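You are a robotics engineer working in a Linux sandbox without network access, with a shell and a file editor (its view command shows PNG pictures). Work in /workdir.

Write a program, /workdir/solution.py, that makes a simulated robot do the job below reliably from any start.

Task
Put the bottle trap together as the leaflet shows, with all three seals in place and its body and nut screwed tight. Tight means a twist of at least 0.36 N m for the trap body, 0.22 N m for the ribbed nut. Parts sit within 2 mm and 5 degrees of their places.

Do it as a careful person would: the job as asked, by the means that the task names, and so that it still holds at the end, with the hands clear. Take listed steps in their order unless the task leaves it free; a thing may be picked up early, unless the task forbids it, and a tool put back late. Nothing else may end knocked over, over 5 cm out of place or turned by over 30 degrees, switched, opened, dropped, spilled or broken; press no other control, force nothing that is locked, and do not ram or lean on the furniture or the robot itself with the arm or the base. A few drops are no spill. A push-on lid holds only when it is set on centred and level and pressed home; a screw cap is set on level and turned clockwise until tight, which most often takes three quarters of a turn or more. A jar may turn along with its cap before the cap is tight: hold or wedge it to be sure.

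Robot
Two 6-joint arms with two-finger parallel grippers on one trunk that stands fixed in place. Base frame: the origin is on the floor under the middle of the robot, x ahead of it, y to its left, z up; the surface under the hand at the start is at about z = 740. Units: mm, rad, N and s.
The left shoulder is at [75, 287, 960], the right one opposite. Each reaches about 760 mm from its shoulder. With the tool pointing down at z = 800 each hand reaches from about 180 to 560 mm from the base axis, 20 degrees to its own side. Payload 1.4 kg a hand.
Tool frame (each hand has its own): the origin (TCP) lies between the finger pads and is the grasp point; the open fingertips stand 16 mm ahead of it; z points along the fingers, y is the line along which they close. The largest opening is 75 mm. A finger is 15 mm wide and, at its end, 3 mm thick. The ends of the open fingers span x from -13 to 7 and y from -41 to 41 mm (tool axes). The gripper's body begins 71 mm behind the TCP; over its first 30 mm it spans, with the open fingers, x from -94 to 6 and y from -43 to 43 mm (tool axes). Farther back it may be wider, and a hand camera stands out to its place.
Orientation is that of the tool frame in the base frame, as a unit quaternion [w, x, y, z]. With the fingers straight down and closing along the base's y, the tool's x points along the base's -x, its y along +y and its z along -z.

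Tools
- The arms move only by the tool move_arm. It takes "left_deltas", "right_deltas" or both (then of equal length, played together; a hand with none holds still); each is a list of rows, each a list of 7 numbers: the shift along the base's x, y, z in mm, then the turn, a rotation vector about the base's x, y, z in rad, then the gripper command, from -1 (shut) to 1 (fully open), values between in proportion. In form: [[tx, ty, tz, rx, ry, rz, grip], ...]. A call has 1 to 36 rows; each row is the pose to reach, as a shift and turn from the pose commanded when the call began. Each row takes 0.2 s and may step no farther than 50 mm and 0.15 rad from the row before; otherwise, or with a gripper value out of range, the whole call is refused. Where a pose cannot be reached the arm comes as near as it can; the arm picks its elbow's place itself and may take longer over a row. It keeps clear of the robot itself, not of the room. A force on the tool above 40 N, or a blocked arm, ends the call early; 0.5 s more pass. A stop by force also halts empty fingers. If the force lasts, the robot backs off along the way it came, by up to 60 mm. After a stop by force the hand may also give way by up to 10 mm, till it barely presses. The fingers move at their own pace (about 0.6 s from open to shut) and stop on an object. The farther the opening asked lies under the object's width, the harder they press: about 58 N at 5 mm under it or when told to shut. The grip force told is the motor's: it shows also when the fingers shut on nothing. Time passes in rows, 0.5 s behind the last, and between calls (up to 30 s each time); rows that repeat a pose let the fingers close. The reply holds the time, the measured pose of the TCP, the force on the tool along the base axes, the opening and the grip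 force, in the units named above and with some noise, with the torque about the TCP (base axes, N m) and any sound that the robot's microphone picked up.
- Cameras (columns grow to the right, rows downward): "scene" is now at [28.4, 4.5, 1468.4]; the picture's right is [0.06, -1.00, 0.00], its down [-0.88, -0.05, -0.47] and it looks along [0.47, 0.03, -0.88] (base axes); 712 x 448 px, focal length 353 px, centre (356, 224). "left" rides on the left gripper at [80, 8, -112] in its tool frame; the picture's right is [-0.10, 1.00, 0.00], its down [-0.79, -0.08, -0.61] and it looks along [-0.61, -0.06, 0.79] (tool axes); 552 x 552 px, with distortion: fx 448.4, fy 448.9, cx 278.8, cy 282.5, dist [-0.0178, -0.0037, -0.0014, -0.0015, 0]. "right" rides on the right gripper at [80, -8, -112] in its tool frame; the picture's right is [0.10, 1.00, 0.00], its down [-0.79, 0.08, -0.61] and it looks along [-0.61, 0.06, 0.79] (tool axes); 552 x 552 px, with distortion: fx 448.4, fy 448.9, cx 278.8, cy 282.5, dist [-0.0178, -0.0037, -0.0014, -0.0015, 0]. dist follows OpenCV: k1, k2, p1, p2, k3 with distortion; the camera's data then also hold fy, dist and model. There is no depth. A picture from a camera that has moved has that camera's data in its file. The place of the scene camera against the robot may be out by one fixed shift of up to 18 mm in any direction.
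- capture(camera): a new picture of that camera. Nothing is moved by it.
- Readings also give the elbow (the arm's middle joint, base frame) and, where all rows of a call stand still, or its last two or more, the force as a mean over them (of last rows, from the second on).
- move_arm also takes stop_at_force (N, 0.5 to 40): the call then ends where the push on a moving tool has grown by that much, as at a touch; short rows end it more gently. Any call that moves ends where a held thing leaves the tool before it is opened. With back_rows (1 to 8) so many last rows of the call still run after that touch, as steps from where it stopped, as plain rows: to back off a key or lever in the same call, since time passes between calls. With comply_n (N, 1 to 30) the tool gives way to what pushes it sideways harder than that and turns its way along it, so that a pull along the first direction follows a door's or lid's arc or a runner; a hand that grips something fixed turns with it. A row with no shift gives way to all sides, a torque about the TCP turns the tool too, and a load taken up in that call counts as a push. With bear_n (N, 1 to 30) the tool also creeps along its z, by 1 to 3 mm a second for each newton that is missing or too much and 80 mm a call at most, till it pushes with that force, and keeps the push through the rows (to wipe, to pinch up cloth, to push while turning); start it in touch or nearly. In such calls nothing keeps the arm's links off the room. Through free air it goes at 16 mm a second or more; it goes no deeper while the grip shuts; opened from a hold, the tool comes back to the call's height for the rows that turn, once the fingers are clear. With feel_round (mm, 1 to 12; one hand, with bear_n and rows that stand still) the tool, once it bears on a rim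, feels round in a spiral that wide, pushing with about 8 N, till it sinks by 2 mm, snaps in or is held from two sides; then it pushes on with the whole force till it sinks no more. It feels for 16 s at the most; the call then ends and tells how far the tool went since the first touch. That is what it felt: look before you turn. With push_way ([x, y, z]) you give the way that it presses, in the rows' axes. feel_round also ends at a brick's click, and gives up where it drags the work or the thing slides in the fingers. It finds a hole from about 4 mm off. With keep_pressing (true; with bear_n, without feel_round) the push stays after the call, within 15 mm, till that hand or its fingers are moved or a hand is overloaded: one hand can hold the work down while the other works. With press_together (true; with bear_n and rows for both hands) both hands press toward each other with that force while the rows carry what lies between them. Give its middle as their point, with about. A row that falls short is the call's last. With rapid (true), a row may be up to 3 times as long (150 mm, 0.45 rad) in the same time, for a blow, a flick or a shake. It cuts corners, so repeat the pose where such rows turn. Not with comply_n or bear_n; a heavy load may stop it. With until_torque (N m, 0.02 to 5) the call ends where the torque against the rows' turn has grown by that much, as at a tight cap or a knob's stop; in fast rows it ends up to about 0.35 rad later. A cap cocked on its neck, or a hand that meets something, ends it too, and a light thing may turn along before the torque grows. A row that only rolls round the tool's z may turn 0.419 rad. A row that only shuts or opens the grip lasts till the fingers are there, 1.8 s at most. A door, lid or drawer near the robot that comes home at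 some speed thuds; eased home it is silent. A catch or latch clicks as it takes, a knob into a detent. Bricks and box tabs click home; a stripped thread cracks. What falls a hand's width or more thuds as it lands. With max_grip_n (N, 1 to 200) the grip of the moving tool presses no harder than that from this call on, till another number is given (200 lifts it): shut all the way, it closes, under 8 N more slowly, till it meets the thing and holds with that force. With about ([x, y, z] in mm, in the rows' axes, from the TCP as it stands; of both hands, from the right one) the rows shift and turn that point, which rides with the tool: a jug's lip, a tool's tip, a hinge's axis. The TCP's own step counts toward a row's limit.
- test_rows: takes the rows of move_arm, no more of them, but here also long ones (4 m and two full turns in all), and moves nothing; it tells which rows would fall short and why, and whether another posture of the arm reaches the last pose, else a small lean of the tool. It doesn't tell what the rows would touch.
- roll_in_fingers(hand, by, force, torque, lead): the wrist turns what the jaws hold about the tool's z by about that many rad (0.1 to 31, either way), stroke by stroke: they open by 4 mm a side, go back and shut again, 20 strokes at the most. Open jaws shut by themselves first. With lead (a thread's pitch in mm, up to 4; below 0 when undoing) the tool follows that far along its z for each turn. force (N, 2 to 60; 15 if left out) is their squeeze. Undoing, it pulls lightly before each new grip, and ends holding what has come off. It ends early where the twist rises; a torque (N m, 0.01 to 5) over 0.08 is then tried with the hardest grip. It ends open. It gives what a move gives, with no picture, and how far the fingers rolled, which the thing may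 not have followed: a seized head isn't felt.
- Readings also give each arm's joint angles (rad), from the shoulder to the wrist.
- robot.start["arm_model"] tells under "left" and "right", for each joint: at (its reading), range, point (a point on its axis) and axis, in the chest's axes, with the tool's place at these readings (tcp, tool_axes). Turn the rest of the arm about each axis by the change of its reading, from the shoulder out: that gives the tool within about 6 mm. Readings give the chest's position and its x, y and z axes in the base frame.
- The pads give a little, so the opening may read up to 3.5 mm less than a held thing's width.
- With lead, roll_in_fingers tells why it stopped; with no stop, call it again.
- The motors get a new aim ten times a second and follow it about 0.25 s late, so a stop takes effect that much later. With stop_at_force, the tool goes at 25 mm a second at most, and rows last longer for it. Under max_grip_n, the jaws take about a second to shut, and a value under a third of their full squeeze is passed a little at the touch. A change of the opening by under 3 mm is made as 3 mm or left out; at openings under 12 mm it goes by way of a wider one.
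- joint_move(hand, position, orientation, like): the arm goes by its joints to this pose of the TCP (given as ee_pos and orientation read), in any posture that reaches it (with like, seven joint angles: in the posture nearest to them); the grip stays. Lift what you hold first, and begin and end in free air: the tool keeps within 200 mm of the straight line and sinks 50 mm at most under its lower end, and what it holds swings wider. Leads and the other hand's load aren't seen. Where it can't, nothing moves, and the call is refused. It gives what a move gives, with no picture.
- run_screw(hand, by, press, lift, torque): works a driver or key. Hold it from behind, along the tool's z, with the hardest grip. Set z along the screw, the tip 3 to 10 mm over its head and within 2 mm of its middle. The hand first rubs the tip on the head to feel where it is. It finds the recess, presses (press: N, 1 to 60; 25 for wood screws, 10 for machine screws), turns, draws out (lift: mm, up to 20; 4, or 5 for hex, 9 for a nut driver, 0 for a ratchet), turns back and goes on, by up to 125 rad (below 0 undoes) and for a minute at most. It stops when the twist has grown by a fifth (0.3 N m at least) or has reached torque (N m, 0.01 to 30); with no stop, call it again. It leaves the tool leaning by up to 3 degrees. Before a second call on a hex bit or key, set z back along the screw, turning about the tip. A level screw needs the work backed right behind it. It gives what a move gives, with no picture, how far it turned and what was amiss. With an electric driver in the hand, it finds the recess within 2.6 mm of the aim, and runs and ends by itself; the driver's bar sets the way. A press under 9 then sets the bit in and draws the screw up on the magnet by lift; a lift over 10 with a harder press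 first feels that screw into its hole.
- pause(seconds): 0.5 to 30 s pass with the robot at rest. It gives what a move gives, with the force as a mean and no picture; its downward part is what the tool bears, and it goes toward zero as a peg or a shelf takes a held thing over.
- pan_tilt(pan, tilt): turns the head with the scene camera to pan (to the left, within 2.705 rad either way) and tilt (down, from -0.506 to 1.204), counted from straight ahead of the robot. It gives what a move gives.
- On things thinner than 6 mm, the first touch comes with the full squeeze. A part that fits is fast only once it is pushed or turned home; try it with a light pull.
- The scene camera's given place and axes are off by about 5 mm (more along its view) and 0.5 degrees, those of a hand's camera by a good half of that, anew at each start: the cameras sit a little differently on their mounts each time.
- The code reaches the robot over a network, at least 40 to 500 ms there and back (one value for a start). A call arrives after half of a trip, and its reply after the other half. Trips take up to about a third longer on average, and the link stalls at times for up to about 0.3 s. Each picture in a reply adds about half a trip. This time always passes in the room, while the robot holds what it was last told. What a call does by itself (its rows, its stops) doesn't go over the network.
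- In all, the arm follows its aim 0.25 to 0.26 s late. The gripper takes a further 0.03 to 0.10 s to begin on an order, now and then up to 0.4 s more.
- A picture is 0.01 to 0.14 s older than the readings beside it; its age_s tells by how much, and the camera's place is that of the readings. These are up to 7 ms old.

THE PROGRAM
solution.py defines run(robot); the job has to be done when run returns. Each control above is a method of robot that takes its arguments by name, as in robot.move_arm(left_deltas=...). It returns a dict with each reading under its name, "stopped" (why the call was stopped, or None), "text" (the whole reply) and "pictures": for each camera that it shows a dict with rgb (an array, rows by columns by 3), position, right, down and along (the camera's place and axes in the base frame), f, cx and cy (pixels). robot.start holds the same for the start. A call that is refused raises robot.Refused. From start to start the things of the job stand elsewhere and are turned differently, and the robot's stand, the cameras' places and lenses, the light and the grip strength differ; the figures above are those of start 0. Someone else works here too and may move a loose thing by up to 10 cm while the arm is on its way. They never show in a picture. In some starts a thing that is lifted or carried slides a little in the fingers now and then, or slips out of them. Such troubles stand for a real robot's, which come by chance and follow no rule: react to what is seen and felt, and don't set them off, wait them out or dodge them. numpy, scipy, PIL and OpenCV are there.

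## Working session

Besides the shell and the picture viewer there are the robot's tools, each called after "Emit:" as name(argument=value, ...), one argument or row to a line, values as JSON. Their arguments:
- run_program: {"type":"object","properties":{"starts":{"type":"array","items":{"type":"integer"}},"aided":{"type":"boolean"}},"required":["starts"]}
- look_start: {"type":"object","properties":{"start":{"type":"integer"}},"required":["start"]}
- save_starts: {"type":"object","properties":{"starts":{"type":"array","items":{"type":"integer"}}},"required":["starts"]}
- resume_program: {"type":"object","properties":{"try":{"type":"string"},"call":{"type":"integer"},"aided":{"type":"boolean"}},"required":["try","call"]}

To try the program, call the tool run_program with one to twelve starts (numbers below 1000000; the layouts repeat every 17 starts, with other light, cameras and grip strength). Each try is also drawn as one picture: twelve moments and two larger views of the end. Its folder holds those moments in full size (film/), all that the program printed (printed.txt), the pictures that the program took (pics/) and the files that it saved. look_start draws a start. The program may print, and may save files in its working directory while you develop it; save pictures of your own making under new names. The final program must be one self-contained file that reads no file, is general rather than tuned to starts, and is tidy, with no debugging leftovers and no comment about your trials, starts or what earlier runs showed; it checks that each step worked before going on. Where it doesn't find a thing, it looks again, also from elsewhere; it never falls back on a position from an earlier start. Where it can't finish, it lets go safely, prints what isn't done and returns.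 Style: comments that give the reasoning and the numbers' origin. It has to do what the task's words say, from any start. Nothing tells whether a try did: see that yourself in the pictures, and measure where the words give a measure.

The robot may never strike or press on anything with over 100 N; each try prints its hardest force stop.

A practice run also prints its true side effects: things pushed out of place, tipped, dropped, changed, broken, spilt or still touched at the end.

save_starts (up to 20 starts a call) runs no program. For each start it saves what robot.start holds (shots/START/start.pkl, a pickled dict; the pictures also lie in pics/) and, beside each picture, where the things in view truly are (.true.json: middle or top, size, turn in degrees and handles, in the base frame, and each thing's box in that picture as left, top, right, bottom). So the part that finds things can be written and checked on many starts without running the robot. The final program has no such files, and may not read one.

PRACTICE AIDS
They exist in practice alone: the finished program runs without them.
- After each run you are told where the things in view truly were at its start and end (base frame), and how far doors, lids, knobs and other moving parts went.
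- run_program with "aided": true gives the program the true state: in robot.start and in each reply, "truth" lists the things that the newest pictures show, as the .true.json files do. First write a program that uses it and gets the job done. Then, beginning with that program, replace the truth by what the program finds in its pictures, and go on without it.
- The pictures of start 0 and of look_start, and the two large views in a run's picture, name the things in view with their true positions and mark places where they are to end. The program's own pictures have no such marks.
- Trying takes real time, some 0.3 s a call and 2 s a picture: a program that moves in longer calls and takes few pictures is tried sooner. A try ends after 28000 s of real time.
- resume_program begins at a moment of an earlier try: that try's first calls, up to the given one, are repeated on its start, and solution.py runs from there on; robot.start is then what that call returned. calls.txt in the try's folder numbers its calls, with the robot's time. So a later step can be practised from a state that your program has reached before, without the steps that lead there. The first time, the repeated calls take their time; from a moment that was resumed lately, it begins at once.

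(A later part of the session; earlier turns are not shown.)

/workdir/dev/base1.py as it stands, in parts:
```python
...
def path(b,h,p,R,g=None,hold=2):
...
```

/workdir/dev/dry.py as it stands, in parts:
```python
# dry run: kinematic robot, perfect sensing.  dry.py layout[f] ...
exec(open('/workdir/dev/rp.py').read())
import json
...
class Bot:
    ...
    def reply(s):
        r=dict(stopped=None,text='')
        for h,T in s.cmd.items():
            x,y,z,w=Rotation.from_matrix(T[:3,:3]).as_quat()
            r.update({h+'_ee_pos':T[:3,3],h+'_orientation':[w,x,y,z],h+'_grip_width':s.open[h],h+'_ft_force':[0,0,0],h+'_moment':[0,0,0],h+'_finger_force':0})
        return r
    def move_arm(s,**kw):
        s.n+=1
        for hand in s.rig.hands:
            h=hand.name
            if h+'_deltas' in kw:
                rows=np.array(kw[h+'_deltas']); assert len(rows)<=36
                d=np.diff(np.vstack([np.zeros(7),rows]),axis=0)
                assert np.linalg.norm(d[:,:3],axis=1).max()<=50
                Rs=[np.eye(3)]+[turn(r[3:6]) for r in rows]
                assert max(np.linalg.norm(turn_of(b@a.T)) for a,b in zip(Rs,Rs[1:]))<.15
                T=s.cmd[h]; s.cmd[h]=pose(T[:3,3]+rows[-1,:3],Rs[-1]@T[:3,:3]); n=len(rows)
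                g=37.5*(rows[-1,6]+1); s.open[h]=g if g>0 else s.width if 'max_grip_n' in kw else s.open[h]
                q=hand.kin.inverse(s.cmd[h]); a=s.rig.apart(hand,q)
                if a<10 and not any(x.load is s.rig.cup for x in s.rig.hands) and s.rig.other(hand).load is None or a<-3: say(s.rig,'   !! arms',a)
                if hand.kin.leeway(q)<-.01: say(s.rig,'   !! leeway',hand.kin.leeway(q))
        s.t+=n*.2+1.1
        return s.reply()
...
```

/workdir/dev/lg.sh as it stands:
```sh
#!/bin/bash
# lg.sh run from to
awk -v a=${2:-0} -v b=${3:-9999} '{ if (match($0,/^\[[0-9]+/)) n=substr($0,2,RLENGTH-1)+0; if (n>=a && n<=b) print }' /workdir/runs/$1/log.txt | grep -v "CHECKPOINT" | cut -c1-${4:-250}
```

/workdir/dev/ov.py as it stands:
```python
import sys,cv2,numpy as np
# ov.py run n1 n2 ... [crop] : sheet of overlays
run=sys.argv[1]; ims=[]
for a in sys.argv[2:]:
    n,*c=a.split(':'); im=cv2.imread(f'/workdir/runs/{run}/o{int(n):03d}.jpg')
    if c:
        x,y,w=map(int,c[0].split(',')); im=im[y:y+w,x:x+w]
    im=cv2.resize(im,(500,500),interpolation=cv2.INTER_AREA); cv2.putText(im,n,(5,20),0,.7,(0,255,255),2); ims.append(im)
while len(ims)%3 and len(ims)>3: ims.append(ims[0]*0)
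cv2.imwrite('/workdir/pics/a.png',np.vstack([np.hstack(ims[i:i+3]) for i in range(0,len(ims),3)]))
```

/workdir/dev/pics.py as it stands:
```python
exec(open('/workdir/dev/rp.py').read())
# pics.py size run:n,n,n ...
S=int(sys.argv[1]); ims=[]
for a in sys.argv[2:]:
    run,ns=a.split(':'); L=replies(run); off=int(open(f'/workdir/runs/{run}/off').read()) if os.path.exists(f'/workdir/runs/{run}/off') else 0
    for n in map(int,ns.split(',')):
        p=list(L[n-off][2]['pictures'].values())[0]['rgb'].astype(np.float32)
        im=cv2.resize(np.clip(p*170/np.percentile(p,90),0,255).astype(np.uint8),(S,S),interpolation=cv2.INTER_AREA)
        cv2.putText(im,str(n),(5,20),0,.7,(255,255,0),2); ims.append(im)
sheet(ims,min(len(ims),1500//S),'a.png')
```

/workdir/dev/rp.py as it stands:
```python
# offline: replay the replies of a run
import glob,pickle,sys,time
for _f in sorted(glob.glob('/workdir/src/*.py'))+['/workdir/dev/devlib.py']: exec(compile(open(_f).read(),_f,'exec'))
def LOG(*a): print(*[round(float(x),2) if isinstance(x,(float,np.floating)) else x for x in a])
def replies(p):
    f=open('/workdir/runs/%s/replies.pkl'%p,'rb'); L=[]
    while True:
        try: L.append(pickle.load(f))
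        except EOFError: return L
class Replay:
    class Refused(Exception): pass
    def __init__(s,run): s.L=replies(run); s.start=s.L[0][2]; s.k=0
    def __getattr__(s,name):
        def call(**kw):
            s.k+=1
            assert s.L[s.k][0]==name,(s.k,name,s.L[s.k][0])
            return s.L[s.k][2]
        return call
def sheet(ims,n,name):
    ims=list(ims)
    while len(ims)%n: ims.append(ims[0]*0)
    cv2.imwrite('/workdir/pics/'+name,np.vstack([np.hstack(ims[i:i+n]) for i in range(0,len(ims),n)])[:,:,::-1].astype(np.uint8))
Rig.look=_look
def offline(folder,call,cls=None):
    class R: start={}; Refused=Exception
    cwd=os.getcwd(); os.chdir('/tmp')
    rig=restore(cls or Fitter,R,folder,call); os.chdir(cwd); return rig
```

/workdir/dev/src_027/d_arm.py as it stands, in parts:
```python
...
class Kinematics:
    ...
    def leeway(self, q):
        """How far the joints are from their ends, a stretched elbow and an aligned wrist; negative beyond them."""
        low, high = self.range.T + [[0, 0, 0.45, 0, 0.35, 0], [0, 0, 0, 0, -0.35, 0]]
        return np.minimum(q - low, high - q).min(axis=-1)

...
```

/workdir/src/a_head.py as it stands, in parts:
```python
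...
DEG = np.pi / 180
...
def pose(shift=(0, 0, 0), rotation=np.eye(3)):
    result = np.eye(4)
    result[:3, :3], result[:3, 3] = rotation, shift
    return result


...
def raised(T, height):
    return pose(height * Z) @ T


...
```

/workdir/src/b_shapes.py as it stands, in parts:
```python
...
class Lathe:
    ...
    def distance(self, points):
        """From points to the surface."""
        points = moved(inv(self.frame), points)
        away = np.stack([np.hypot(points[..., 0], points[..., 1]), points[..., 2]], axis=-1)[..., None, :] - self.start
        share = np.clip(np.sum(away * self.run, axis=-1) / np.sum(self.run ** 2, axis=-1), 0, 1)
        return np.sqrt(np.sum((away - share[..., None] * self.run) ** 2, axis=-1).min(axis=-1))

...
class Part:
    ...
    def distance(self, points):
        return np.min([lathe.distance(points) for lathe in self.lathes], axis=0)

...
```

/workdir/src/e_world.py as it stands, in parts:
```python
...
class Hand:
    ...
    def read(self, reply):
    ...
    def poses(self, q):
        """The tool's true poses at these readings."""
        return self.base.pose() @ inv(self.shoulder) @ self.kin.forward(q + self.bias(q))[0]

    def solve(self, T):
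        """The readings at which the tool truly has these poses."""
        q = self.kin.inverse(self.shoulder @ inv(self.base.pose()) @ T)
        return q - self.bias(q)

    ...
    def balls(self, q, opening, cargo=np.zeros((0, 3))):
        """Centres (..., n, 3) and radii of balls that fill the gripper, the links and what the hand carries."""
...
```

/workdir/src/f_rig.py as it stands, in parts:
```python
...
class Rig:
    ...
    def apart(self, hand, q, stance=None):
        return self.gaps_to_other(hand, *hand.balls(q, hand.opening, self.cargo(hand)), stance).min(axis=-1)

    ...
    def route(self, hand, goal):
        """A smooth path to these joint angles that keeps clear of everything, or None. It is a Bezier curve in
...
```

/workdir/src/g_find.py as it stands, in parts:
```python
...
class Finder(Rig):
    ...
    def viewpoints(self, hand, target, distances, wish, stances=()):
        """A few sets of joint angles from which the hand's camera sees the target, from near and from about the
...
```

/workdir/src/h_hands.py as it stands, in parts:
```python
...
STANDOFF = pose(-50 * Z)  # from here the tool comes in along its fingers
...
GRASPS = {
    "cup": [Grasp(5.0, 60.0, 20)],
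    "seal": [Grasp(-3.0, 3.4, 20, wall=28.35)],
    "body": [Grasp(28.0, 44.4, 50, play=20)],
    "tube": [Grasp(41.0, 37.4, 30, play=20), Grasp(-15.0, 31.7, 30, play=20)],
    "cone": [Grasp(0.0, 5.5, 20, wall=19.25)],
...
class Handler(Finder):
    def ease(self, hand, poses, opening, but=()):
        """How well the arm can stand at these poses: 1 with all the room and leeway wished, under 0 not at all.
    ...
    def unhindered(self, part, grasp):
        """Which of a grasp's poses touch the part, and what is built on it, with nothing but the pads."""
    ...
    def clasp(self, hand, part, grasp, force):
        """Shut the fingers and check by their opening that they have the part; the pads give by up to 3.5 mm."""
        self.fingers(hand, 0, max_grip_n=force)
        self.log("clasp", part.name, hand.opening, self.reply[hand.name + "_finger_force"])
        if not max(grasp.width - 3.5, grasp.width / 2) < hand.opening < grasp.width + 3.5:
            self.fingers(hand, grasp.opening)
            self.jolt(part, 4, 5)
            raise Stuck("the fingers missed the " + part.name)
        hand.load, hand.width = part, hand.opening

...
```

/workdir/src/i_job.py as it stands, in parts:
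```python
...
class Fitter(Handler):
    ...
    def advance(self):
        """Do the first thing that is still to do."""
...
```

```bash
cd /workdir && dev/lg.sh 028_start7 0 200 220 | grep -v "snapshot\|looks"; echo; dev/lg.sh 028_start13 350 410 200; dev/lg.sh 028_start12 22 40 200; grep -h "END\|wide" runs/028_*/log.txt
```

```text
[5 8/19] found seal 0.9 [-115.   -50.4   11.2] [-0.   0.1 10. ] [(0.51, 'body'), (0.48, 'pipe'), (0.39, 'tube')]
[9 24/51] found cup 0.64 [-156.7  147.2   19.8] [ 3.5 -0.   9.4] [(0.62, 'body'), (0.42, 'body'), (0.39, 'nut')]
[9 24/51] found body 0.62 [-261.8   54.6   22.6] [ 3.3 -9.4  0.2] [(0.42, 'body')]
[11 31/64] found cone 0.86 [106.  -48.6   8.5] [-0.3 -0.  10. ] [(0.64, 'washer'), (0.58, 'pipe'), (0.47, 'tube')]
[13 38/73] found washer 0.92 [194.9 -50.3  11.8] [-0.2 -0.1 10. ] [(0.58, 'pipe'), (0.47, 'tube'), (0.41, 'tube')]
[15 43/80] found nut 0.7 [ 42.9 144.    4.2] [3.3 0.  9.4] [(0.66, 'pipe'), (0.47, 'tube'), (0.41, 'tube')]
[15 43/80] found pipe 0.66 [-53.1  48.6  38.4] [-0.  0. 10.] [(0.47, 'tube'), (0.41, 'tube'), (0.4, 'tube')]
[35 100/129] found tube 0.47 [  58.8 -185.4    4.3] [-9.9 -1.5  0.3] [(0.36, 'tube')]
[35 100/130] site [354.  -43.8 750. ] 53.95 1.0 2.12
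[35 100/130] plan cup 1.0 left tilt 45.0
[37 106/135] close in cup 0.55
[39 109/138] close in cup 0.53
[41 114/141] clasp cup 58.5 15.8
[43 116/145] held cup 0.51 [-0.   1.8  2.5  0.4 -0.2 -0.5]
[43 116/145] carry cup 1.0
[52 133/166] set down cup 0.62 [ 0.3 -0.1  1.  -0.3 -0.2 36.8]
[52 133/166] TRUTH cup [355, -41, 777] t0 @52; seal [349, 75, 761] t0 @52; tube [208, -95, 755] t90 @52; cone [342, -145, 763] t0 @52; pipe [444, 9, 791] t0 @52; washer [339, -235, 761] t0 @52; body [471, 225, 775] t90 @
[52 133/166] plan seal 1.0 left tilt 0.0
[54 137/169] close in seal 0.93
[56 140/172] close in seal 0.93
[58 145/175] clasp seal 3.0 18.2
[60 147/178] held seal 0.95 [ 0.6 -0.7  3.3  1.2 -1.5  0.1]
[60 147/178] carry seal 1.0
[64 157/192] align seal [ 1.4 -0.9 48.3] [ 1.4 -0.9] [0.1 0.1]
[69 164/201] align seal [-0.9  0.2 33.3] [-0.9  0.2] [-0.1  0.1]
[76 174/213] align seal [-1.4 -0.5 32. ] [-1.4 -0.5] [0.1 0. ]
[83 184/227] align seal [-0.  -0.4 34.3] [ 0.  -0.4] [-0.2  0.4]
[84 188/228] lower seal 33.01 [ 1.2  0.2 33. ] [-4.9  5.1 -0.7]
[89 192/235] seat seal 0.82 [ 0.2  0.4 -0.3] [ 0.7 -0.4]
[89 192/235] TRUTH cup [355, -41, 777] t0 @89; seal [355, -41, 794] t0 @89; tube [208, -95, 755] t90 @89; cone [342, -145, 763] t0 @89; pipe [444, 9, 791] t0 @89; washer [339, -235, 761] t0 @89; body [471, 225, 775] t90 
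[89 192/235] plan body 1.0 left tilt 75.0
[91 198/239] close in body 0.7
[93 201/242] close in body 0.65
[96 207/246] clasp body 43.7 46.1
[98 209/250] held body 0.61 [-0.2  0.5 -0.4  0.1 -0.3  0.1]
[98 209/250] carry body 1.0
[102 220/265] align body [ 1.3  4.1 83.3] [1.8 5. ] [-0.7 -1.3]
[107 227/274] align body [ 0.2  0.7 71.1] [0.1 0.7] [0.2 0.1]
[108 230/276] lower body 64.3 [ 0.3  0.7 65.2] [-2.6  2.6  3.9]
[113 235/283] seat body 0.65 [-0.  -0.3 -0.2] [-0.4 -0.3]
[113 235/283] TRUTH cup [355, -43, 777] t0 @113; seal [354, -43, 794] t0 @113; tube [208, -95, 755] t90 @113; cone [342, -145, 763] t0 @113; pipe [444, 9, 791] t0 @113; washer [339, -235, 761] t0 @113; body [368, -40, 84
[116 247/289] close in body 0.62
[118 250/292] close in body 0.54
[121 256/296] clasp body 43.3 57.9
[127 275/330] lifted body 42 0.42 0.24
[127 275/330] TRUTH cup [350, -43, 793] t0 @127; seal [350, -44, 810] t0 @127; tube [208, -95, 755] t90 @127; cone [342, -145, 763] t0 @127; pipe [444, 9, 791] t0 @127; washer [339, -235, 761] t0 @127; body [340, -34, 85
[129 289/351] station 2.65 [416.9  75.7 896.6] [-0.4 -0.8  0.5] 1.6
[131 292/357] close in cup 0.8
[133 295/361] close in cup 0.82
[135 300/367] clasp cup 54.7 58.0
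[138 315/389] wind 234.91 0.03 0.02
[144 329/408] clasp body 44.1 57.9
[147 343/430] wind 233.77 0.03 0.06
[153 357/459] clasp body 43.3 57.6
   TEXT 155 ['stopped in row 20 (right hand): the torque grew by the amount asked; the commanded pose is now the measured one']
[156 371/491] wind 233.77 0.44 0.51
[157 372/493] wind 234.91 0.5 0.57
[163 386/516] clasp body 43.3 57.7
   TEXT 164 ['stopped in row 2 (right hand): the torque grew by the amount asked; the commanded pose is now the measured one']
[165 389/520] wind 8.02 0.51 0.6
[166 390/522] wind 9.17 0.58 0.61
[170 396/531] tight body [ 0.   0.2 59.1]
[172 396/536] TRUTH cup [402, 76, 888] t61 @172; seal [396, 63, 896] t61 @172; tube [208, -95, 755] t90 @172; cone [342, -145, 763] t0 @172; pipe [444, 9, 791] t0 @172; washer [339, -235, 761] t0 @172; body [386, 32, 928
[172 396/537] site [316.1  11.7 750. ] 72.33 1.0 2.46
[172 396/537] carry body 1.0
[181 420/566] set down body 0.47 [  -2.3   -0.7    0.3    0.    -0.1 -146.8]
[181 420/566] TRUTH cup [315, 9, 777] t0 @181; seal [316, 9, 794] t0 @181; tube [208, -95, 755] t90 @181; cone [342, -145, 763] t0 @181; pipe [444, 9, 791] t0 @181; washer [339, -235, 761] t0 @181; body [303, 6, 836] t0 
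[181 420/567] relay tube -2.4 -2.4 left [369.5 191.2 798.4] [0. 0. 1.]
[181 420/567] plan tube -2.4 left tilt 165.0
[181 420/567] TROUBLE no hand can take the tube to its place
[181 420/567] TRUTH cup [315, 9, 777] t0 @181; seal [316, 9, 794] t0 @181; tube [208, -95, 755] t90 @181; cone [342, -145, 763] t0 @181; pipe [444, 9, 791] t0 @181; washer [339, -235, 761] t0 @181; body [303, 6, 836] t0 
[182 424/571] relay tube -2.4 -2.4 left [369.5 191.2 798.4] [0. 0. 1.]
[182 424/571] plan tube -2.4 left tilt 165.0
[182 424/571] TROUBLE no hand can take the tube to its place
[182 424/571] TRUTH cup [315, 9, 777] t0 @182; seal [316, 9, 794] t0 @182; tube [208, -95, 755] t90 @182; cone [342, -145, 763] t0 @182; pipe [444, 9, 791] t0 @182; washer [339, -235, 761] t0 @182; body [303, 6, 836] t0 
[183 428/574] relay tube -2.4 -2.4 left [369.5 191.2 798.4] [0. 0. 1.]
[183 428/574] plan tube -2.4 left tilt 165.0
[183 428/574] TROUBLE no hand can take the tube to its place
[183 428/574] TRUTH cup [315, 9, 777] t0 @183; seal [316, 9, 794] t0 @183; tube [208, -95, 755] t90 @183; cone [342, -145, 763] t0 @183; pipe [444, 9, 791] t0 @183; washer [339, -235, 761] t0 @183; body [303, 6, 836] t0 
[184 431/578] relay tube -2.4 -2.4 left [369.5 191.2 798.4] [0. 0. 1.]
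[184 431/578] plan tube -2.4 left tilt 165.0
[184 431/578] TROUBLE no hand can take the tube to its place
[184 431/578] TRUTH cup [315, 9, 777] t0 @184; seal [316, 9, 794] t0 @184; tube [208, -95, 755] t90 @184; cone [342, -145, 763] t0 @184; pipe [444, 9, 791] t0 @184; washer [339, -235, 761] t0 @184; body [303, 6, 836] t0 
[185 436/580] END ['tube', 'cone', 'nut', 'pipe', 'washer'] MEM 317.91 CPU 63.18

[350 677/947] close in washer 0.88
[352 679/949] close in washer 0.83
[358 690/954] clasp washer 5.9 22.7
[360 692/957] held washer 0.73 [-1.2  1.1  2.7  8.8 -0.1  0.6]
[360 692/957] carry washer 1.0
[364 699/966] looks [('pipe', [0.61, 0.6]), ('washer', [0.82, 0.79])]
[364 699/966] align washer [ 0.9 -5.1 61.4] [ 0.9 -5.1] [ 0.  -1.1]
[368 704/972] looks [('pipe', [0.62, 0.59]), ('washer', [0.72, 0.66])]
[368 704/972] align washer [-0.2  0.3 48.4] [-0.2  0.4] [-0.3 -0.2]
[369 707/974] lower washer 45.61 [-0.8 -0.2 46.4] [ 3.8 -2.9  2.6]
[374 711/979] looks [('pipe', [0.57, 0.57]), ('washer', [0.8, 0.85])]
[374 711/979] seat washer 0.85 [-1.5  0.5  2.9] [ 8.3 -4.2]
[374 711/979] TROUBLE the washer is not on its seat
[374 711/979] TRUTH cup [469, 84, 777] t0 @374; seal [468, 84, 794] t0 @374; tube [469, 84, 825] t0 @374; cone [469, 84, 877] t0 @374; pipe [469, 85, 906] t0 @374; washer [467, 85, 947] t10 @374; body
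[375 715/981] plan washer 1.0 left tilt 30.0
[378 720/984] close in washer 0.88
[380 723/986] close in washer 0.87
[382 727/990] clasp washer 6.3 23.3
[384 729/994] held washer 0.0 [-0.2  1.5 -1.2  0.4 -0.2  2.2]
[384 729/994] carry washer 1.0
[387 735/1001] wide washer 0.42 0.79 [ -4.9  -3.    6.6   8.5 -11.3   0.1]
[388 735/1004] looks [('pipe', [0.58, 0.65]), ('washer', [0.79, 0.84])]
[388 735/1004] align washer [-1.3 -3.3 73.5] [-0.5 -2.4] [-19.9 -24.8]
[395 746/1016] looks [('pipe', [0.62, 0.63]), ('washer', [0.71, 0.64])]
[395 746/1016] align washer [-0.8 -0.9 49.5] [-0.8 -0.9] [-0.8 -0.5]
[400 752/1023] looks [('pipe', [0.61, 0.62]), ('washer', [0.71, 0.64])]
[400 752/1023] align washer [-0.  -0.3 49. ] [ 0.  -0.3] [-0.3 -0.1]
[401 755/1025] lower washer 46.26 [ 0.7  0.2 46.1] [-0.9  0.   0.4]
[406 759/1031] looks [('pipe', [0.62, 0.63]), ('washer', [0.71, 0.89])]
[406 759/1031] seat washer 0.89 [ 0.5  0.4 -0.1] [0.4 0.2]
[406 759/1031] TRUTH cup [469, 84, 777] t0 @406; seal [468, 84, 794] t0 @406; tube [469, 84, 825] t0 @406; cone [469, 84, 877] t0 @406; pipe [470, 85, 906] t0 @406; washer [470, 85, 944] t0 @406; body
[407 764/1033] END [] MEM 336.15 CPU 101.09
[23 53/93] close in cup 0.67
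[25 55/96] close in cup 0.6
[27 59/99] clasp cup 59.1 17.2
[29 60/102] held cup 0.51 [-1.7  0.8 -0.6  0.4  0.1  0.4]
[29 60/102] carry cup 1.0
   TEXT 30 ['stopped in row 7 (left hand): the held thing left the tool; the commanded pose is now the measured one']
[30 64/104] TROUBLE a part slipped out of the fingers
[30 64/104] TRUTH cup [413, -1, 777] t0 @30; seal [387, 121, 761] t0 @30; tube [553, 124, 798] t0 @30; cone [419, -97, 763] t0 @30; pipe [371, -262, 791] t0 @30; washer [433, -186, 761] t0 @30; body [
[35 73/110] snapshot [  35.2 -120.3   15. ] 370 43 right
[38 79/116] snapshot [  7.8 -40.4  23.6] 260 11 left
[38 79/118] found cup 0.67 [  8.3 -40.7  24. ] [-0.1 -0.1 10. ] [(0.41, 'cup'), (0.4, 'cup')]
[38 79/118] TRUTH cup [413, -1, 777] t0 @38; seal [387, 121, 761] t0 @38; tube [553, 124, 798] t0 @38; cone [419, -97, 763] t0 @38; pipe [371, -262, 791] t0 @38; washer [433, -186, 761] t0 @38; body [
[38 79/119] site [372.2   8.5 750. ] 56.2 1.0 2.27
[38 79/119] plan cup 1.0 left tilt 0.0
[40 86/124] close in cup 0.64
[432 723/1079] END [] MEM 358.68 CPU 102.11
[387 735/1001] wide washer 0.42 0.79 [ -4.9  -3.    6.6   8.5 -11.3   0.1]
[407 764/1033] END [] MEM 336.15 CPU 101.09
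[167 319/355] END ['seal', 'body', 'tube', 'cone', 'nut', 'pipe', 'washer'] MEM 241.8 CPU 79.61
[390 652/941] END [] MEM 272.72 CPU 90.81
[309 469/651] wide tube 0.35 0.65 [ 1.3 15.4 -2.1 -2.9  8.1 -0.4]
[310 473/653] END ['tube', 'cone', 'nut', 'pipe', 'washer'] MEM 280.63 CPU 69.98
[185 436/580] END ['tube', 'cone', 'nut', 'pipe', 'washer'] MEM 317.91 CPU 63.18
[249 491/610] END ['nut', 'pipe', 'washer'] MEM 322.82 CPU 62.89
```

```bash
cd /workdir && python dev/ov.py 028_start9 231 233 242 && cp pics/a.png pics/b.png && python dev/ov.py 028_start5 206 207 227 228 263 264
```

```text
(no output)
```

View /workdir/pics/b.png

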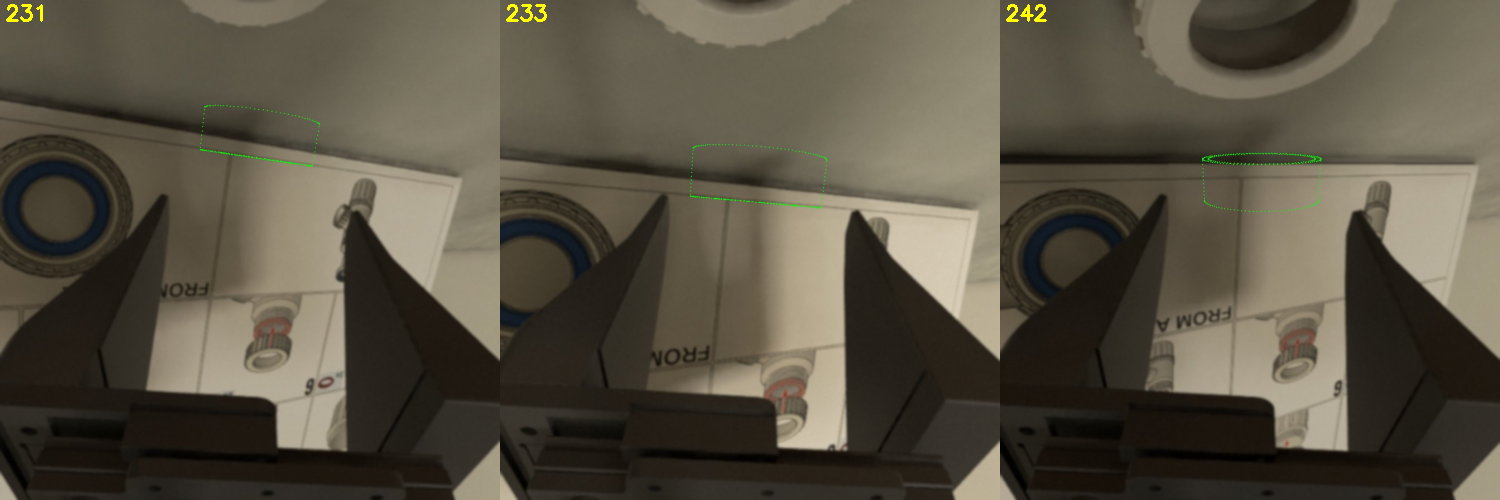

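View /workdir/pics/a.png

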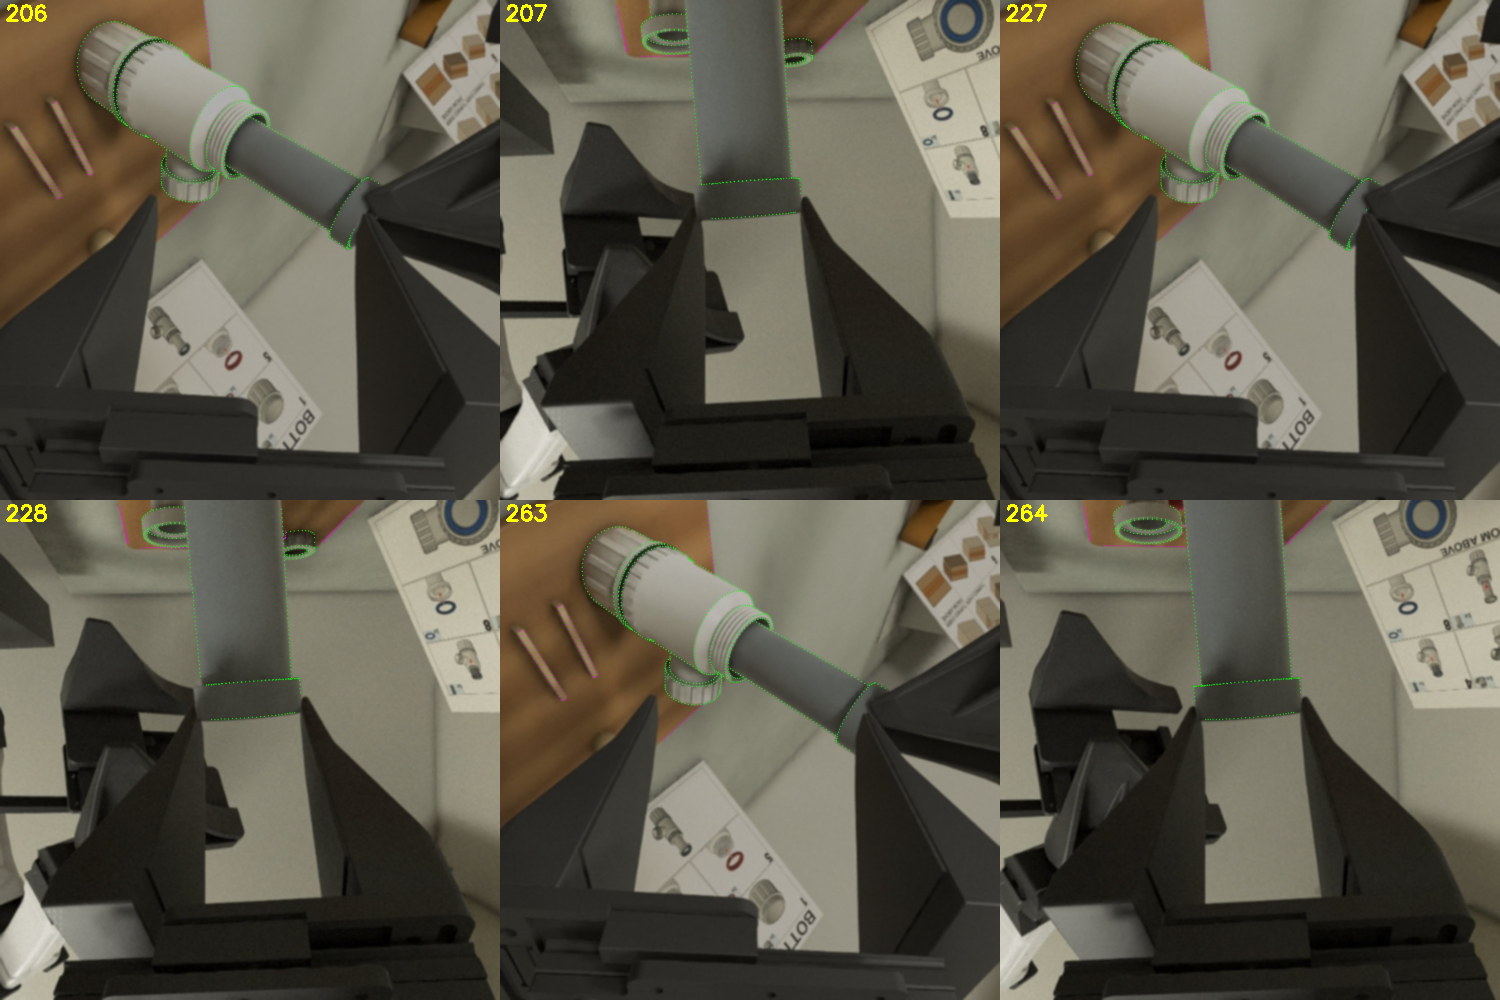

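```bash
cd /workdir && for p in seal body tube cone nut pipe washer; do grep -h "lower $p" runs/028_*/log.txt | cut -d' ' -f3- | cut -c1-70; done; grep -h "clasp \(seal\|cone\|washer\)" runs/028_*/log.txt | cut -d' ' -f3- | sort
cat > dev/t50.py <<'E'
exec(open('/workdir/dev/rp.py').read())
# opening readings while a ring is held or nothing
for run in ('028_start4','028_start5','028_start13'):
    L=replies(run); out=[]
    for name,kw,r in L:
        if name=='move_arm':
            for h in('left','right'):
                if r[h+'_grip_width']<8: out.append((r[h+'_grip_width'],r[h+'_finger_force']))
    print(run,out)
E
python dev/t50.py
```

```text
lower seal 31.39 [ 0.6 -0.4 32.1] [0.3 0.2 2.6]
lower seal 30.51 [-0.1  0.2 31.2] [-0.3  1.1  0.5]
lower seal 31.21 [ 0.3  0.8 31.7] [ 0.1 -0.6  0.4]
lower seal 31.43 [-0.   1.2 31.7] [-4.4  5.2  0.2]
lower seal 31.13 [-0.9 -0.4 31.8] [ 3.3 -2.  -0.2]
lower seal 32.51 [-0.4  0.2 32. ] [ 1.1 -1.5 -0.8]
lower seal 33.01 [ 1.2  0.2 33. ] [-4.9  5.1 -0.7]
lower seal 31.32 [-0.2  0.1 30.5] [-0.1 -1.2 -0.2]
lower body 64.3 [-0.   0.2 65.3] [-0.7  0.9  1.6]
lower body 64.3 [-0.1 -1.2 65.6] [1.9 0.3 0.9]
lower body 64.3 [-0.4 -1.  66.3] [-0.4  0.2 -3.7]
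lower body 64.3 [ 0.6  0.5 65.1] [-0.7 -0.3  0.8]
lower body 64.3 [ 0.3  0.7 65.2] [-2.6  2.6  3.9]
lower body 64.3 [-0.3 -0.4 64.8] [-3.5  2.1  2.4]
lower tube 81.5 [ 0.8 -0.4 82.7] [ 3.6 -1.5  0.7]
lower tube 65.2 [-0.3 -0.1 66.4] [-3.5  3.4 -1.6]
lower tube 0.09 [-1.  -0.4  0.7] [-0.7  1.4  2.7]
lower tube 81.5 [-1.1 -0.1 81.8] [ 2.  -0.1  0.8]
lower tube 65.2 [-0.1  0.1 64.7] [ 0.3 -0.3  1.3]
lower tube 2.84 [-1.3 -0.7  2.5] [ 1.8 -0.4  0.8]
lower tube 81.5 [-0.   0.2 84. ] [0.3 0.3 0.7]
lower tube 65.2 [ 1.2 -0.4 66.6] [-0.4 -0.3 -0.2]
lower tube 1.16 [0.7 0.2 1.5] [-0.5  0.4  1.4]
lower tube 81.5 [-1.2  0.9 81.9] [-0.2  0.9 -1.1]
lower tube 65.2 [ 2.6 -3.9 73.2] [-2.6  0.7  2.4]
lower tube 65.2 [ 2.7 -2.6 72.8] [0.  0.4 3.6]
lower tube 65.2 [ 3.4 -3.1 72.6] [0.6 0.8 3.4]
lower tube 81.5 [-0.7 -0.6 79.2] [0.  1.  0.3]
lower tube 65.2 [ 4.2 -3.2 73.5] [0.  0.3 3.2]
lower tube 65.2 [ 2.9 -3.1 72.7] [0.6 0.5 3.5]
lower tube 65.2 [ 4.3 -1.6 72.7] [-0.2 -1.1  1.1]
lower tube 81.5 [ 0.5  1.  81.1] [-0.6 -0.3  3. ]
lower tube 65.2 [-0.5  1.  67.1] [0.  0.8 0.9]
lower tube -0.28 [-0.4  0.2  0.2] [0.2 1.  2.1]
lower tube 81.5 [-0.7  0.5 81.9] [5.6 4.6 3.4]
lower tube 65.2 [-0.6 -0.4 64.9] [-0.2  0.5 -0.9]
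lower tube 0.63 [-0.3  0.   1.2] [2.1 0.3 0.3]
lower cone 45.12 [ 0.3  0.9 44.9] [ 0.1 -1.6  0.3]
lower cone 44.75 [-0.5  0.6 45.5] [ 4.8 -3.7  0.5]
lower cone 41.38 [ 0.1 -0.4 42.8] [ 0.2 -0.7  0.7]
lower cone 45.15 [ 0.2 -0.3 45.9] [-0.3  0.4 -0.4]
lower nut 48.19 [ 0.  -0.  50.8] [0.9 0.8 0.3]
lower nut 46.0 [-0.6  0.1 45.5] [-0.2  0.2  1.1]
lower nut 45.22 [-0.7 -0.2 45.6] [-1.8  1.6  0.4]
lower nut 46.98 [-0.  -0.5 49.9] [0.5 0.2 1.1]
lower pipe 81.0 [-0.8  0.7 82. ] [1.9 0.4 0.4]
lower pipe 68.7 [-0.7  0.3 70.1] [1.4 0.5 1.1]
lower pipe 81.0 [ 0.3  0.9 81.3] [1.8 1.2 0.1]
lower pipe 68.7 [ 0.5  0.4 69.6] [1.4 1.2 0.4]
lower pipe 81.0 [-0.2  0.6 82.8] [0.1 0.  1. ]
lower pipe 68.7 [ 0.   0.2 71. ] [ 0.1 -0.2  0.2]
lower washer 46.1 [ 1.   2.3 44.3] [-4.4 -3.4 -2.5]
lower washer 45.61 [-0.8 -0.2 46.4] [ 3.8 -2.9  2.6]
lower washer 46.26 [ 0.7  0.2 46.1] [-0.9  0.   0.4]
lower washer 43.42 [ 0.  -0.3 43.7] [-4.9  3.1 -1.2]
clasp cone 4.2 22.3
clasp cone 5.9 18.2
clasp cone 5.9 22.2
clasp cone 6.1 21.2
clasp seal 1.5 19.5
clasp seal 2.3 18.5
clasp seal 2.5 21.7
clasp seal 2.8 17.3
clasp seal 2.8 21.7
clasp seal 2.9 18.2
clasp seal 3.0 18.2
clasp seal 3.0 28.8
clasp seal 3.1 22.0
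clasp seal 4.2 21.5
clasp washer 4.8 22.7
clasp washer 5.9 22.7
clasp washer 6.3 23.3
clasp washer 6.9 33.1
028_start4 [(2.9, 18.2), (2.9, 17.9), (2.9, 17.7), (2.9, 17.9), (2.9, 18.3), (2.9, 18.2), (2.9, 18.1), (2.9, 17.6), (2.9, 17.4), (2.9, 18.4), (2.9, 17.6), (2.9, 17.7), (4.2, 22.3), (4.2, 22.2), (4.2, 22.7), (4.2, 21.9), (4.2, 22.5), (4.2, 21.9), (4.2, 22.3), (4.2, 22.6), (4.2, 21.8), (4.2, 22.0), (4.2, 22.2), (4.2, 22.0), (4.2, 22.4), (4.8, 22.7), (4.8, 22.5), (4.8, 22.2), (4.8, 22.3), (4.8, 21.8), (4.8, 22.8), (4.8, 22.1), (4.8, 22.2), (4.8, 21.8), (4.8, 22.1), (4.8, 22.6)]
028_start5 [(1.5, 19.5), (3.0, 28.8), (3.0, 28.8), (2.8, 28.4), (2.8, 28.4), (2.8, 28.2), (2.8, 28.5), (2.8, 28.3), (2.8, 28.6), (2.8, 29.0), (2.8, 28.9), (2.8, 28.5), (2.8, 28.8), (2.8, 28.8), (2.8, 28.7), (2.8, 28.1), (2.8, 28.6), (2.8, 29.3)]
028_start13 [(3.1, 22.0), (3.1, 22.2), (3.1, 22.3), (3.1, 22.2), (3.1, 22.0), (3.1, 22.0), (3.1, 22.7), (3.1, 21.9), (3.1, 22.1), (3.1, 22.5), (3.1, 22.4), (3.1, 22.1), (3.1, 22.3), (3.1, 22.2), (5.9, 22.2), (5.9, 22.2), (5.9, 22.0), (5.9, 22.4), (5.9, 22.1), (5.9, 22.3), (5.9, 22.6), (5.9, 21.3), (5.9, 22.3), (5.9, 22.7), (5.9, 23.1), (5.9, 22.8), (5.9, 22.7), (5.9, 22.5), (5.9, 22.9), (5.6, 23.1), (5.6, 22.9), (6.3, 23.3), (6.3, 23.0), (6.3, 23.2), (6.3, 23.1), (6.3, 23.5), (6.3, 23.0), (6.3, 23.3), (6.3, 23.2), (6.3, 23.2), (6.3, 22.8), (6.3, 23.1), (6.3, 23.3), (6.3, 22.7), (6.3, 22.6)]
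```

```bash
cd /workdir && cat > dev/t51.py <<'E'
exec(open('/workdir/dev/rp.py').read())
rig=offline('028_start7',181); tube=rig.parts['tube']
print(tube.pose())
for hand in rig.hands:
  for grasp in GRASPS['tube']:
    free=rig.unhindered(tube,grasp); P=tube.pose()@grasp.poses
    q=hand.solve(P); lee=hand.kin.leeway(q)
    e=[rig.ease(hand,S,grasp.opening,[tube]) for S in (raised(P,3),P@STANDOFF,raised(P,25))]
    E=np.where(free&(lee>0),np.min(e,axis=0),-9)
    for k in np.argsort(-E.ravel())[:3]:
        k=np.unravel_index(k,E.shape); c,r=hand.balls(hand.solve(raised(P[k],3)),grasp.opening)
        d=rig.distance(c,[tube])-r; j=d.argsort()[:3]
        print(hand.name,grasp.tip,'tilt',grasp.tilts[k[0]]/DEG,'z',P[k][:3,2]*10,'x',P[k][:3,0]*10,'lee',round(lee[k],2),[round(x[k],2) for x in e],[(int(i),c[i].round(),d[i].round(1)) for i in j])
E
python dev/t51.py; grep -n "PLATE" -r dev/*.py | head -5
```

```text
[[  0.2   0.   -1.  206.6]
 [ -1.   -0.1  -0.2 -94.7]
 [ -0.1   1.    0.  757.1]
 [  0.    0.    0.    1. ]]
left 41.0 tilt [90.] z [-0.9  3.2 -9.4] x [-9.8 -1.9  0.3] lee 0.18 [np.float64(-7.19), np.float64(-0.28), np.float64(-7.19)] [(58, array([  87., -161.,  886.]), np.float64(-35.5)), (2, array([149., -75., 767.]), np.float64(-23.0)), (5, array([150., -76., 774.]), np.float64(-22.6))]
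left 41.0 tilt [75.] z [ 1.6  3.6 -9.2] x [-9.7 -1.  -2.1] lee 0.2 [np.float64(-7.25), np.float64(-0.14), np.float64(-7.25)] [(58, array([  53., -158.,  862.]), np.float64(-59.6)), (52, array([ 154., -109.,  858.]), np.float64(-38.0)), (19, array([147., -86., 835.]), np.float64(-36.6))]
left 41.0 tilt [90.] z [ 0.  -1.9 -9.8] x [-9.8 -1.9  0.3] lee 0.65 [np.float64(-7.26), np.float64(-7.28), np.float64(-7.26)] [(58, array([ 75., -95., 891.]), np.float64(-30.6)), (19, array([158., -49., 815.]), np.float64(-25.9)), (17, array([154., -58., 801.]), np.float64(-24.8))]
left -15.0 tilt [120.] z [-5.3 -0.4 -8.5] x [-8.3 -2.   5.3] lee 0.31 [np.float64(-0.01), np.float64(-0.18), np.float64(-0.21)] [(52, array([268., -60., 831.]), np.float64(3.7)), (49, array([292., -54., 816.]), np.float64(3.7)), (42, array([ 324., -110.,  769.]), np.float64(6.0))]
left -15.0 tilt [-120.] z [-5.3 -0.4 -8.5] x [ 8.3  2.  -5.3] lee 0.16 [np.float64(-0.76), np.float64(0.39), np.float64(-0.76)] [(42, array([172., -73., 864.]), np.float64(-8.4)), (44, array([196., -77., 877.]), np.float64(3.7)), (20, array([ 185., -143.,  858.]), np.float64(4.8))]
left -15.0 tilt [105.] z [-3.   0.2 -9.5] x [-9.4 -2.   2.9] lee 0.49 [np.float64(-0.86), np.float64(0.32), np.float64(-0.1)] [(58, array([ 171., -113.,  908.]), np.float64(-14.0)), (49, array([276., -59., 836.]), np.float64(0.7)), (46, array([302., -53., 828.]), np.float64(5.7))]
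right 41.0 tilt [90.] z [-1.8  8.8 -4.3] x [-9.8 -1.9  0.3] lee 0.04 [np.float64(-6.32), np.float64(-3.91), np.float64(-6.32)] [(58, array([  99., -234.,  821.]), np.float64(-98.3)), (57, array([ 130., -232.,  822.]), np.float64(-54.0)), (56, array([ 155., -228.,  821.]), np.float64(-29.5))]
right 41.0 tilt [90.] z [ 1.4 -8.2 -5.6] x [-9.8 -1.9  0.3] lee 0.12 [np.float64(-6.56), np.float64(-0.35), np.float64(-6.56)] [(58, array([ 58., -15., 837.]), np.float64(-84.6)), (56, array([112.,  -0., 838.]), np.float64(-70.7)), (57, array([ 87.,  -5., 839.]), np.float64(-69.8))]
right 41.0 tilt [90.] z [-1.6  7.4 -6.5] x [-9.8 -1.9  0.3] lee 0.25 [np.float64(-6.71), np.float64(-4.22), np.float64(-6.71)] [(58, array([  96., -215.,  849.]), np.float64(-73.1)), (57, array([ 127., -213.,  851.]), np.float64(-56.6)), (56, array([ 152., -209.,  850.]), np.float64(-32.0))]
right -15.0 tilt [120.] z [-5.3 -0.4 -8.5] x [-8.3 -2.   5.3] lee 0.56 [np.float64(-0.01), np.float64(-0.18), np.float64(-0.21)] [(49, array([292., -54., 816.]), np.float64(3.7)), (52, array([268., -60., 831.]), np.float64(3.7)), (42, array([ 324., -110.,  770.]), np.float64(5.9))]
right -15.0 tilt [120.] z [-5.7  1.8 -8. ] x [-8.  -3.2  5. ] lee 0.66 [np.float64(-0.28), np.float64(0.97), np.float64(0.37)] [(42, array([ 324., -112.,  760.]), np.float64(-0.5)), (44, array([ 326., -113.,  787.]), np.float64(1.8)), (22, array([ 218., -116.,  744.]), np.float64(2.3))]
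right -15.0 tilt [105.] z [-3.   0.2 -9.5] x [-9.4 -2.   2.9] lee 0.84 [np.float64(-0.86), np.float64(0.32), np.float64(-0.1)] [(58, array([ 171., -113.,  908.]), np.float64(-13.9)), (49, array([276., -59., 836.]), np.float64(0.8)), (46, array([302., -53., 828.]), np.float64(5.7))]
```

View /workdir/runs/028_start7/film.png

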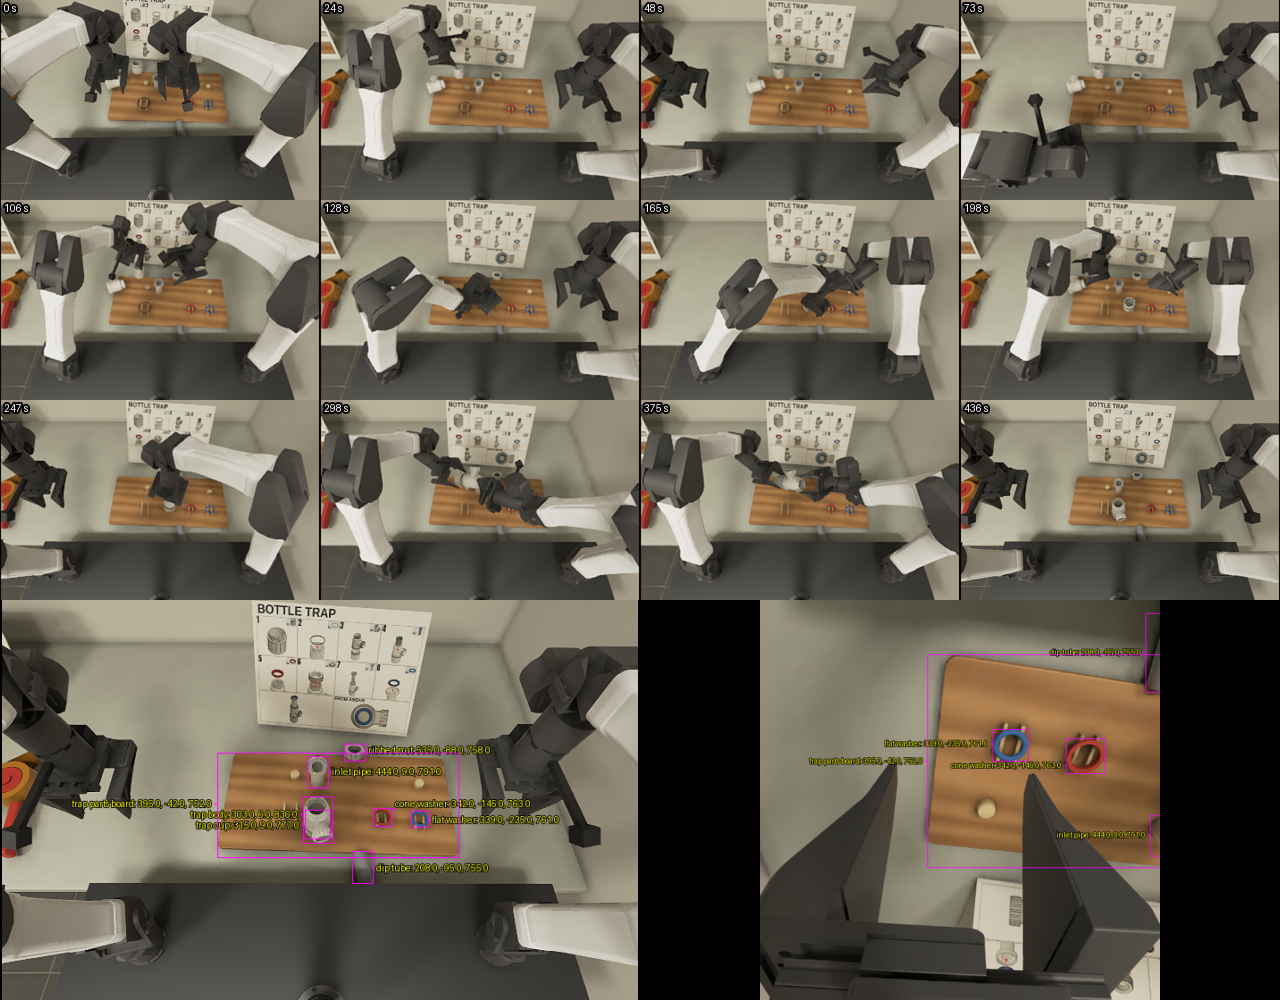

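```bash
cd /workdir && cat > dev/redo.py <<'E'
# replay a run offline with the code that ran it, up to a call; gives `rig`
exec(open('/workdir/dev/rp.py').read())
class Halt(BaseException): pass
def redo(run,cp,upto,cls=None):
    rig=offline(run,cp,cls); L=replies(run); off=int(open(f'/workdir/runs/{run}/off').read()) if os.path.exists(f'/workdir/runs/{run}/off') else 0
    class R:
        n=cp; t=0; t0=time.time(); truth={}; Refused=Exception
        def __getattr__(s,name):
            def call(**kw):
                if s.n>=upto: raise Halt()
                s.n+=1; assert L[s.n-off][0]==name,(s.n,name,L[s.n-off][0]); return L[s.n-off][2]
            return call
    rig.robot=R()
    try:
        while True: rig.advance()
    except Halt: pass
    return rig
E
cat > dev/t52.py <<'E'
exec(open('/workdir/dev/redo.py').read())
rig=redo('028_start2',78,89)
hand,other=rig.hands
target=rig.cup.pose()[:3,3]+27*Z
print(hand.pose(),other.pose(),other.q, rig.apart(hand,hand.q))
G=rig.viewpoints(other,target,(255,290,330,380),-Y+.6*Z,[hand.q])
print(len(G))
for g in G: print(g,other.poses(g)[:3,3],rig.apart(other,g),rig.route(other,g) is not None)
print([ (n,rig.parts[n].known) for n in rig.parts])
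E
python dev/t52.py; dev/lg.sh 028_start2 0 21 200; python dev/pics.py 370 028_start2:5,7,9,11,13,15,17,19
```

```text
[78 0/0] plan seal 1.0 left tilt 15.0
[80 0/1] close in seal 0.92
[82 0/1] close in seal 0.91
[86 0/1] clasp seal 2.8 17.3
[88 0/2] held seal 0.9 [ 0.3 -0.5  1.8  1.3  2.5 -0.2]
[88 0/2] carry seal 1.0
[[  0.6   0.8   0.1 361.1]
 [  0.7  -0.6   0.2  64.2]
 [  0.3  -0.   -1.  838.5]
 [  0.    0.    0.    1. ]] [[   0.6   -0.8    0.1  221.7]
 [  -0.8   -0.6   -0.2 -168.7]
 [   0.2    0.1   -1.   997.3]
 [   0.     0.     0.     1. ]] [ 1.  -0.1  1.9  1.5  1.7 -1.2] 45.42368750359307
4
[ 0.3  0.9  1.1  1.3  0.6 -1.2] [421.  -84.3 871.2] 46.237595839003006 False
[0.2 0.8 1.5 1.  0.6 1.8] [432.1 -55.5 906.2] 39.57392473381557 False
[ 0.3  0.9  1.   1.5  0.8 -1.1] [ 424.2 -102.2  917.3] 38.93481395178485 False
[ 0.4 -0.   3.  -0.8  1.1 -1.4] [ 327.1 -123.6  867.7] 45.7038987214213 False
[('cup', True), ('seal', True), ('body', True), ('tube', True), ('cone', True), ('nut', True), ('pipe', True), ('washer', True)]
[5 6/8] snapshot [-279.3 -116.5   15. ] 370 184 left
[5 6/19] found nut 0.83 [-196.5   -5.4    9. ] [-0.1 -0.2 10. ] [(0.61, 'seal'), (0.53, 'seal'), (0.35, 'tube')]
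[7 17/26] snapshot [-113.1  -41.8    3.9] 260 123 left
[7 17/40] found seal 0.94 [-115.   -50.     9.9] [-0.  0. 10.] [(0.43, 'tube'), (0.36, 'cup'), (0.35, 'tube')]
[9 24/45] snapshot [39.9  7.6 15. ] 370 108 left
[9 24/56] found washer 0.95 [198.1 -49.6   5.9] [ 0.1  0.3 10. ] [(0.88, 'cone'), (0.71, 'cup'), (0.41, 'pipe')]
[9 24/56] found cone 0.88 [105.6 -49.3  11.4] [ 0.3 -0.1 10. ] [(0.71, 'cup'), (0.41, 'pipe'), (0.38, 'tube')]
[9 24/56] found cup 0.71 [ -0.5 -58.8  25.2] [ 0.  -0.1 10. ] [(0.41, 'pipe'), (0.38, 'tube'), (0.35, 'tube')]
[12 37/64] snapshot [280.9 -34.5  15. ] 370 63 right
[14 42/74] snapshot [267.9  64.8  40.4] 260 40 right
[14 42/78] found pipe 0.65 [266.9  66.3  40.5] [-0. -0. 10.] [(0.4, 'tube'), (0.38, 'tube'), (0.35, 'tube')]
[16 47/82] snapshot [-318.8  127.4   15. ] 370 27 left
[19 54/89] snapshot [  1.7 165.6  15. ] 370 13 left
[19 54/92] found tube 0.76 [-45.   45.5  49.2] [ 0.   0.1 10. ] [(0.38, 'tube'), (0.34, 'tube')]
[21 60/96] snapshot [-360.2 -192.3   15. ] 370 4 leftTraceback (most recent call last):
  File "/workdir/dev/pics.py", line 7, in <module>
    p=list(L[n-off][2]['pictures'].values())[0]['rgb'].astype(np.float32)
      ~~~~~~~~~~~~~~~~~~~~~~~~~~~~~~~~~~~~~~^^^
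IndexError: list index out of range
```

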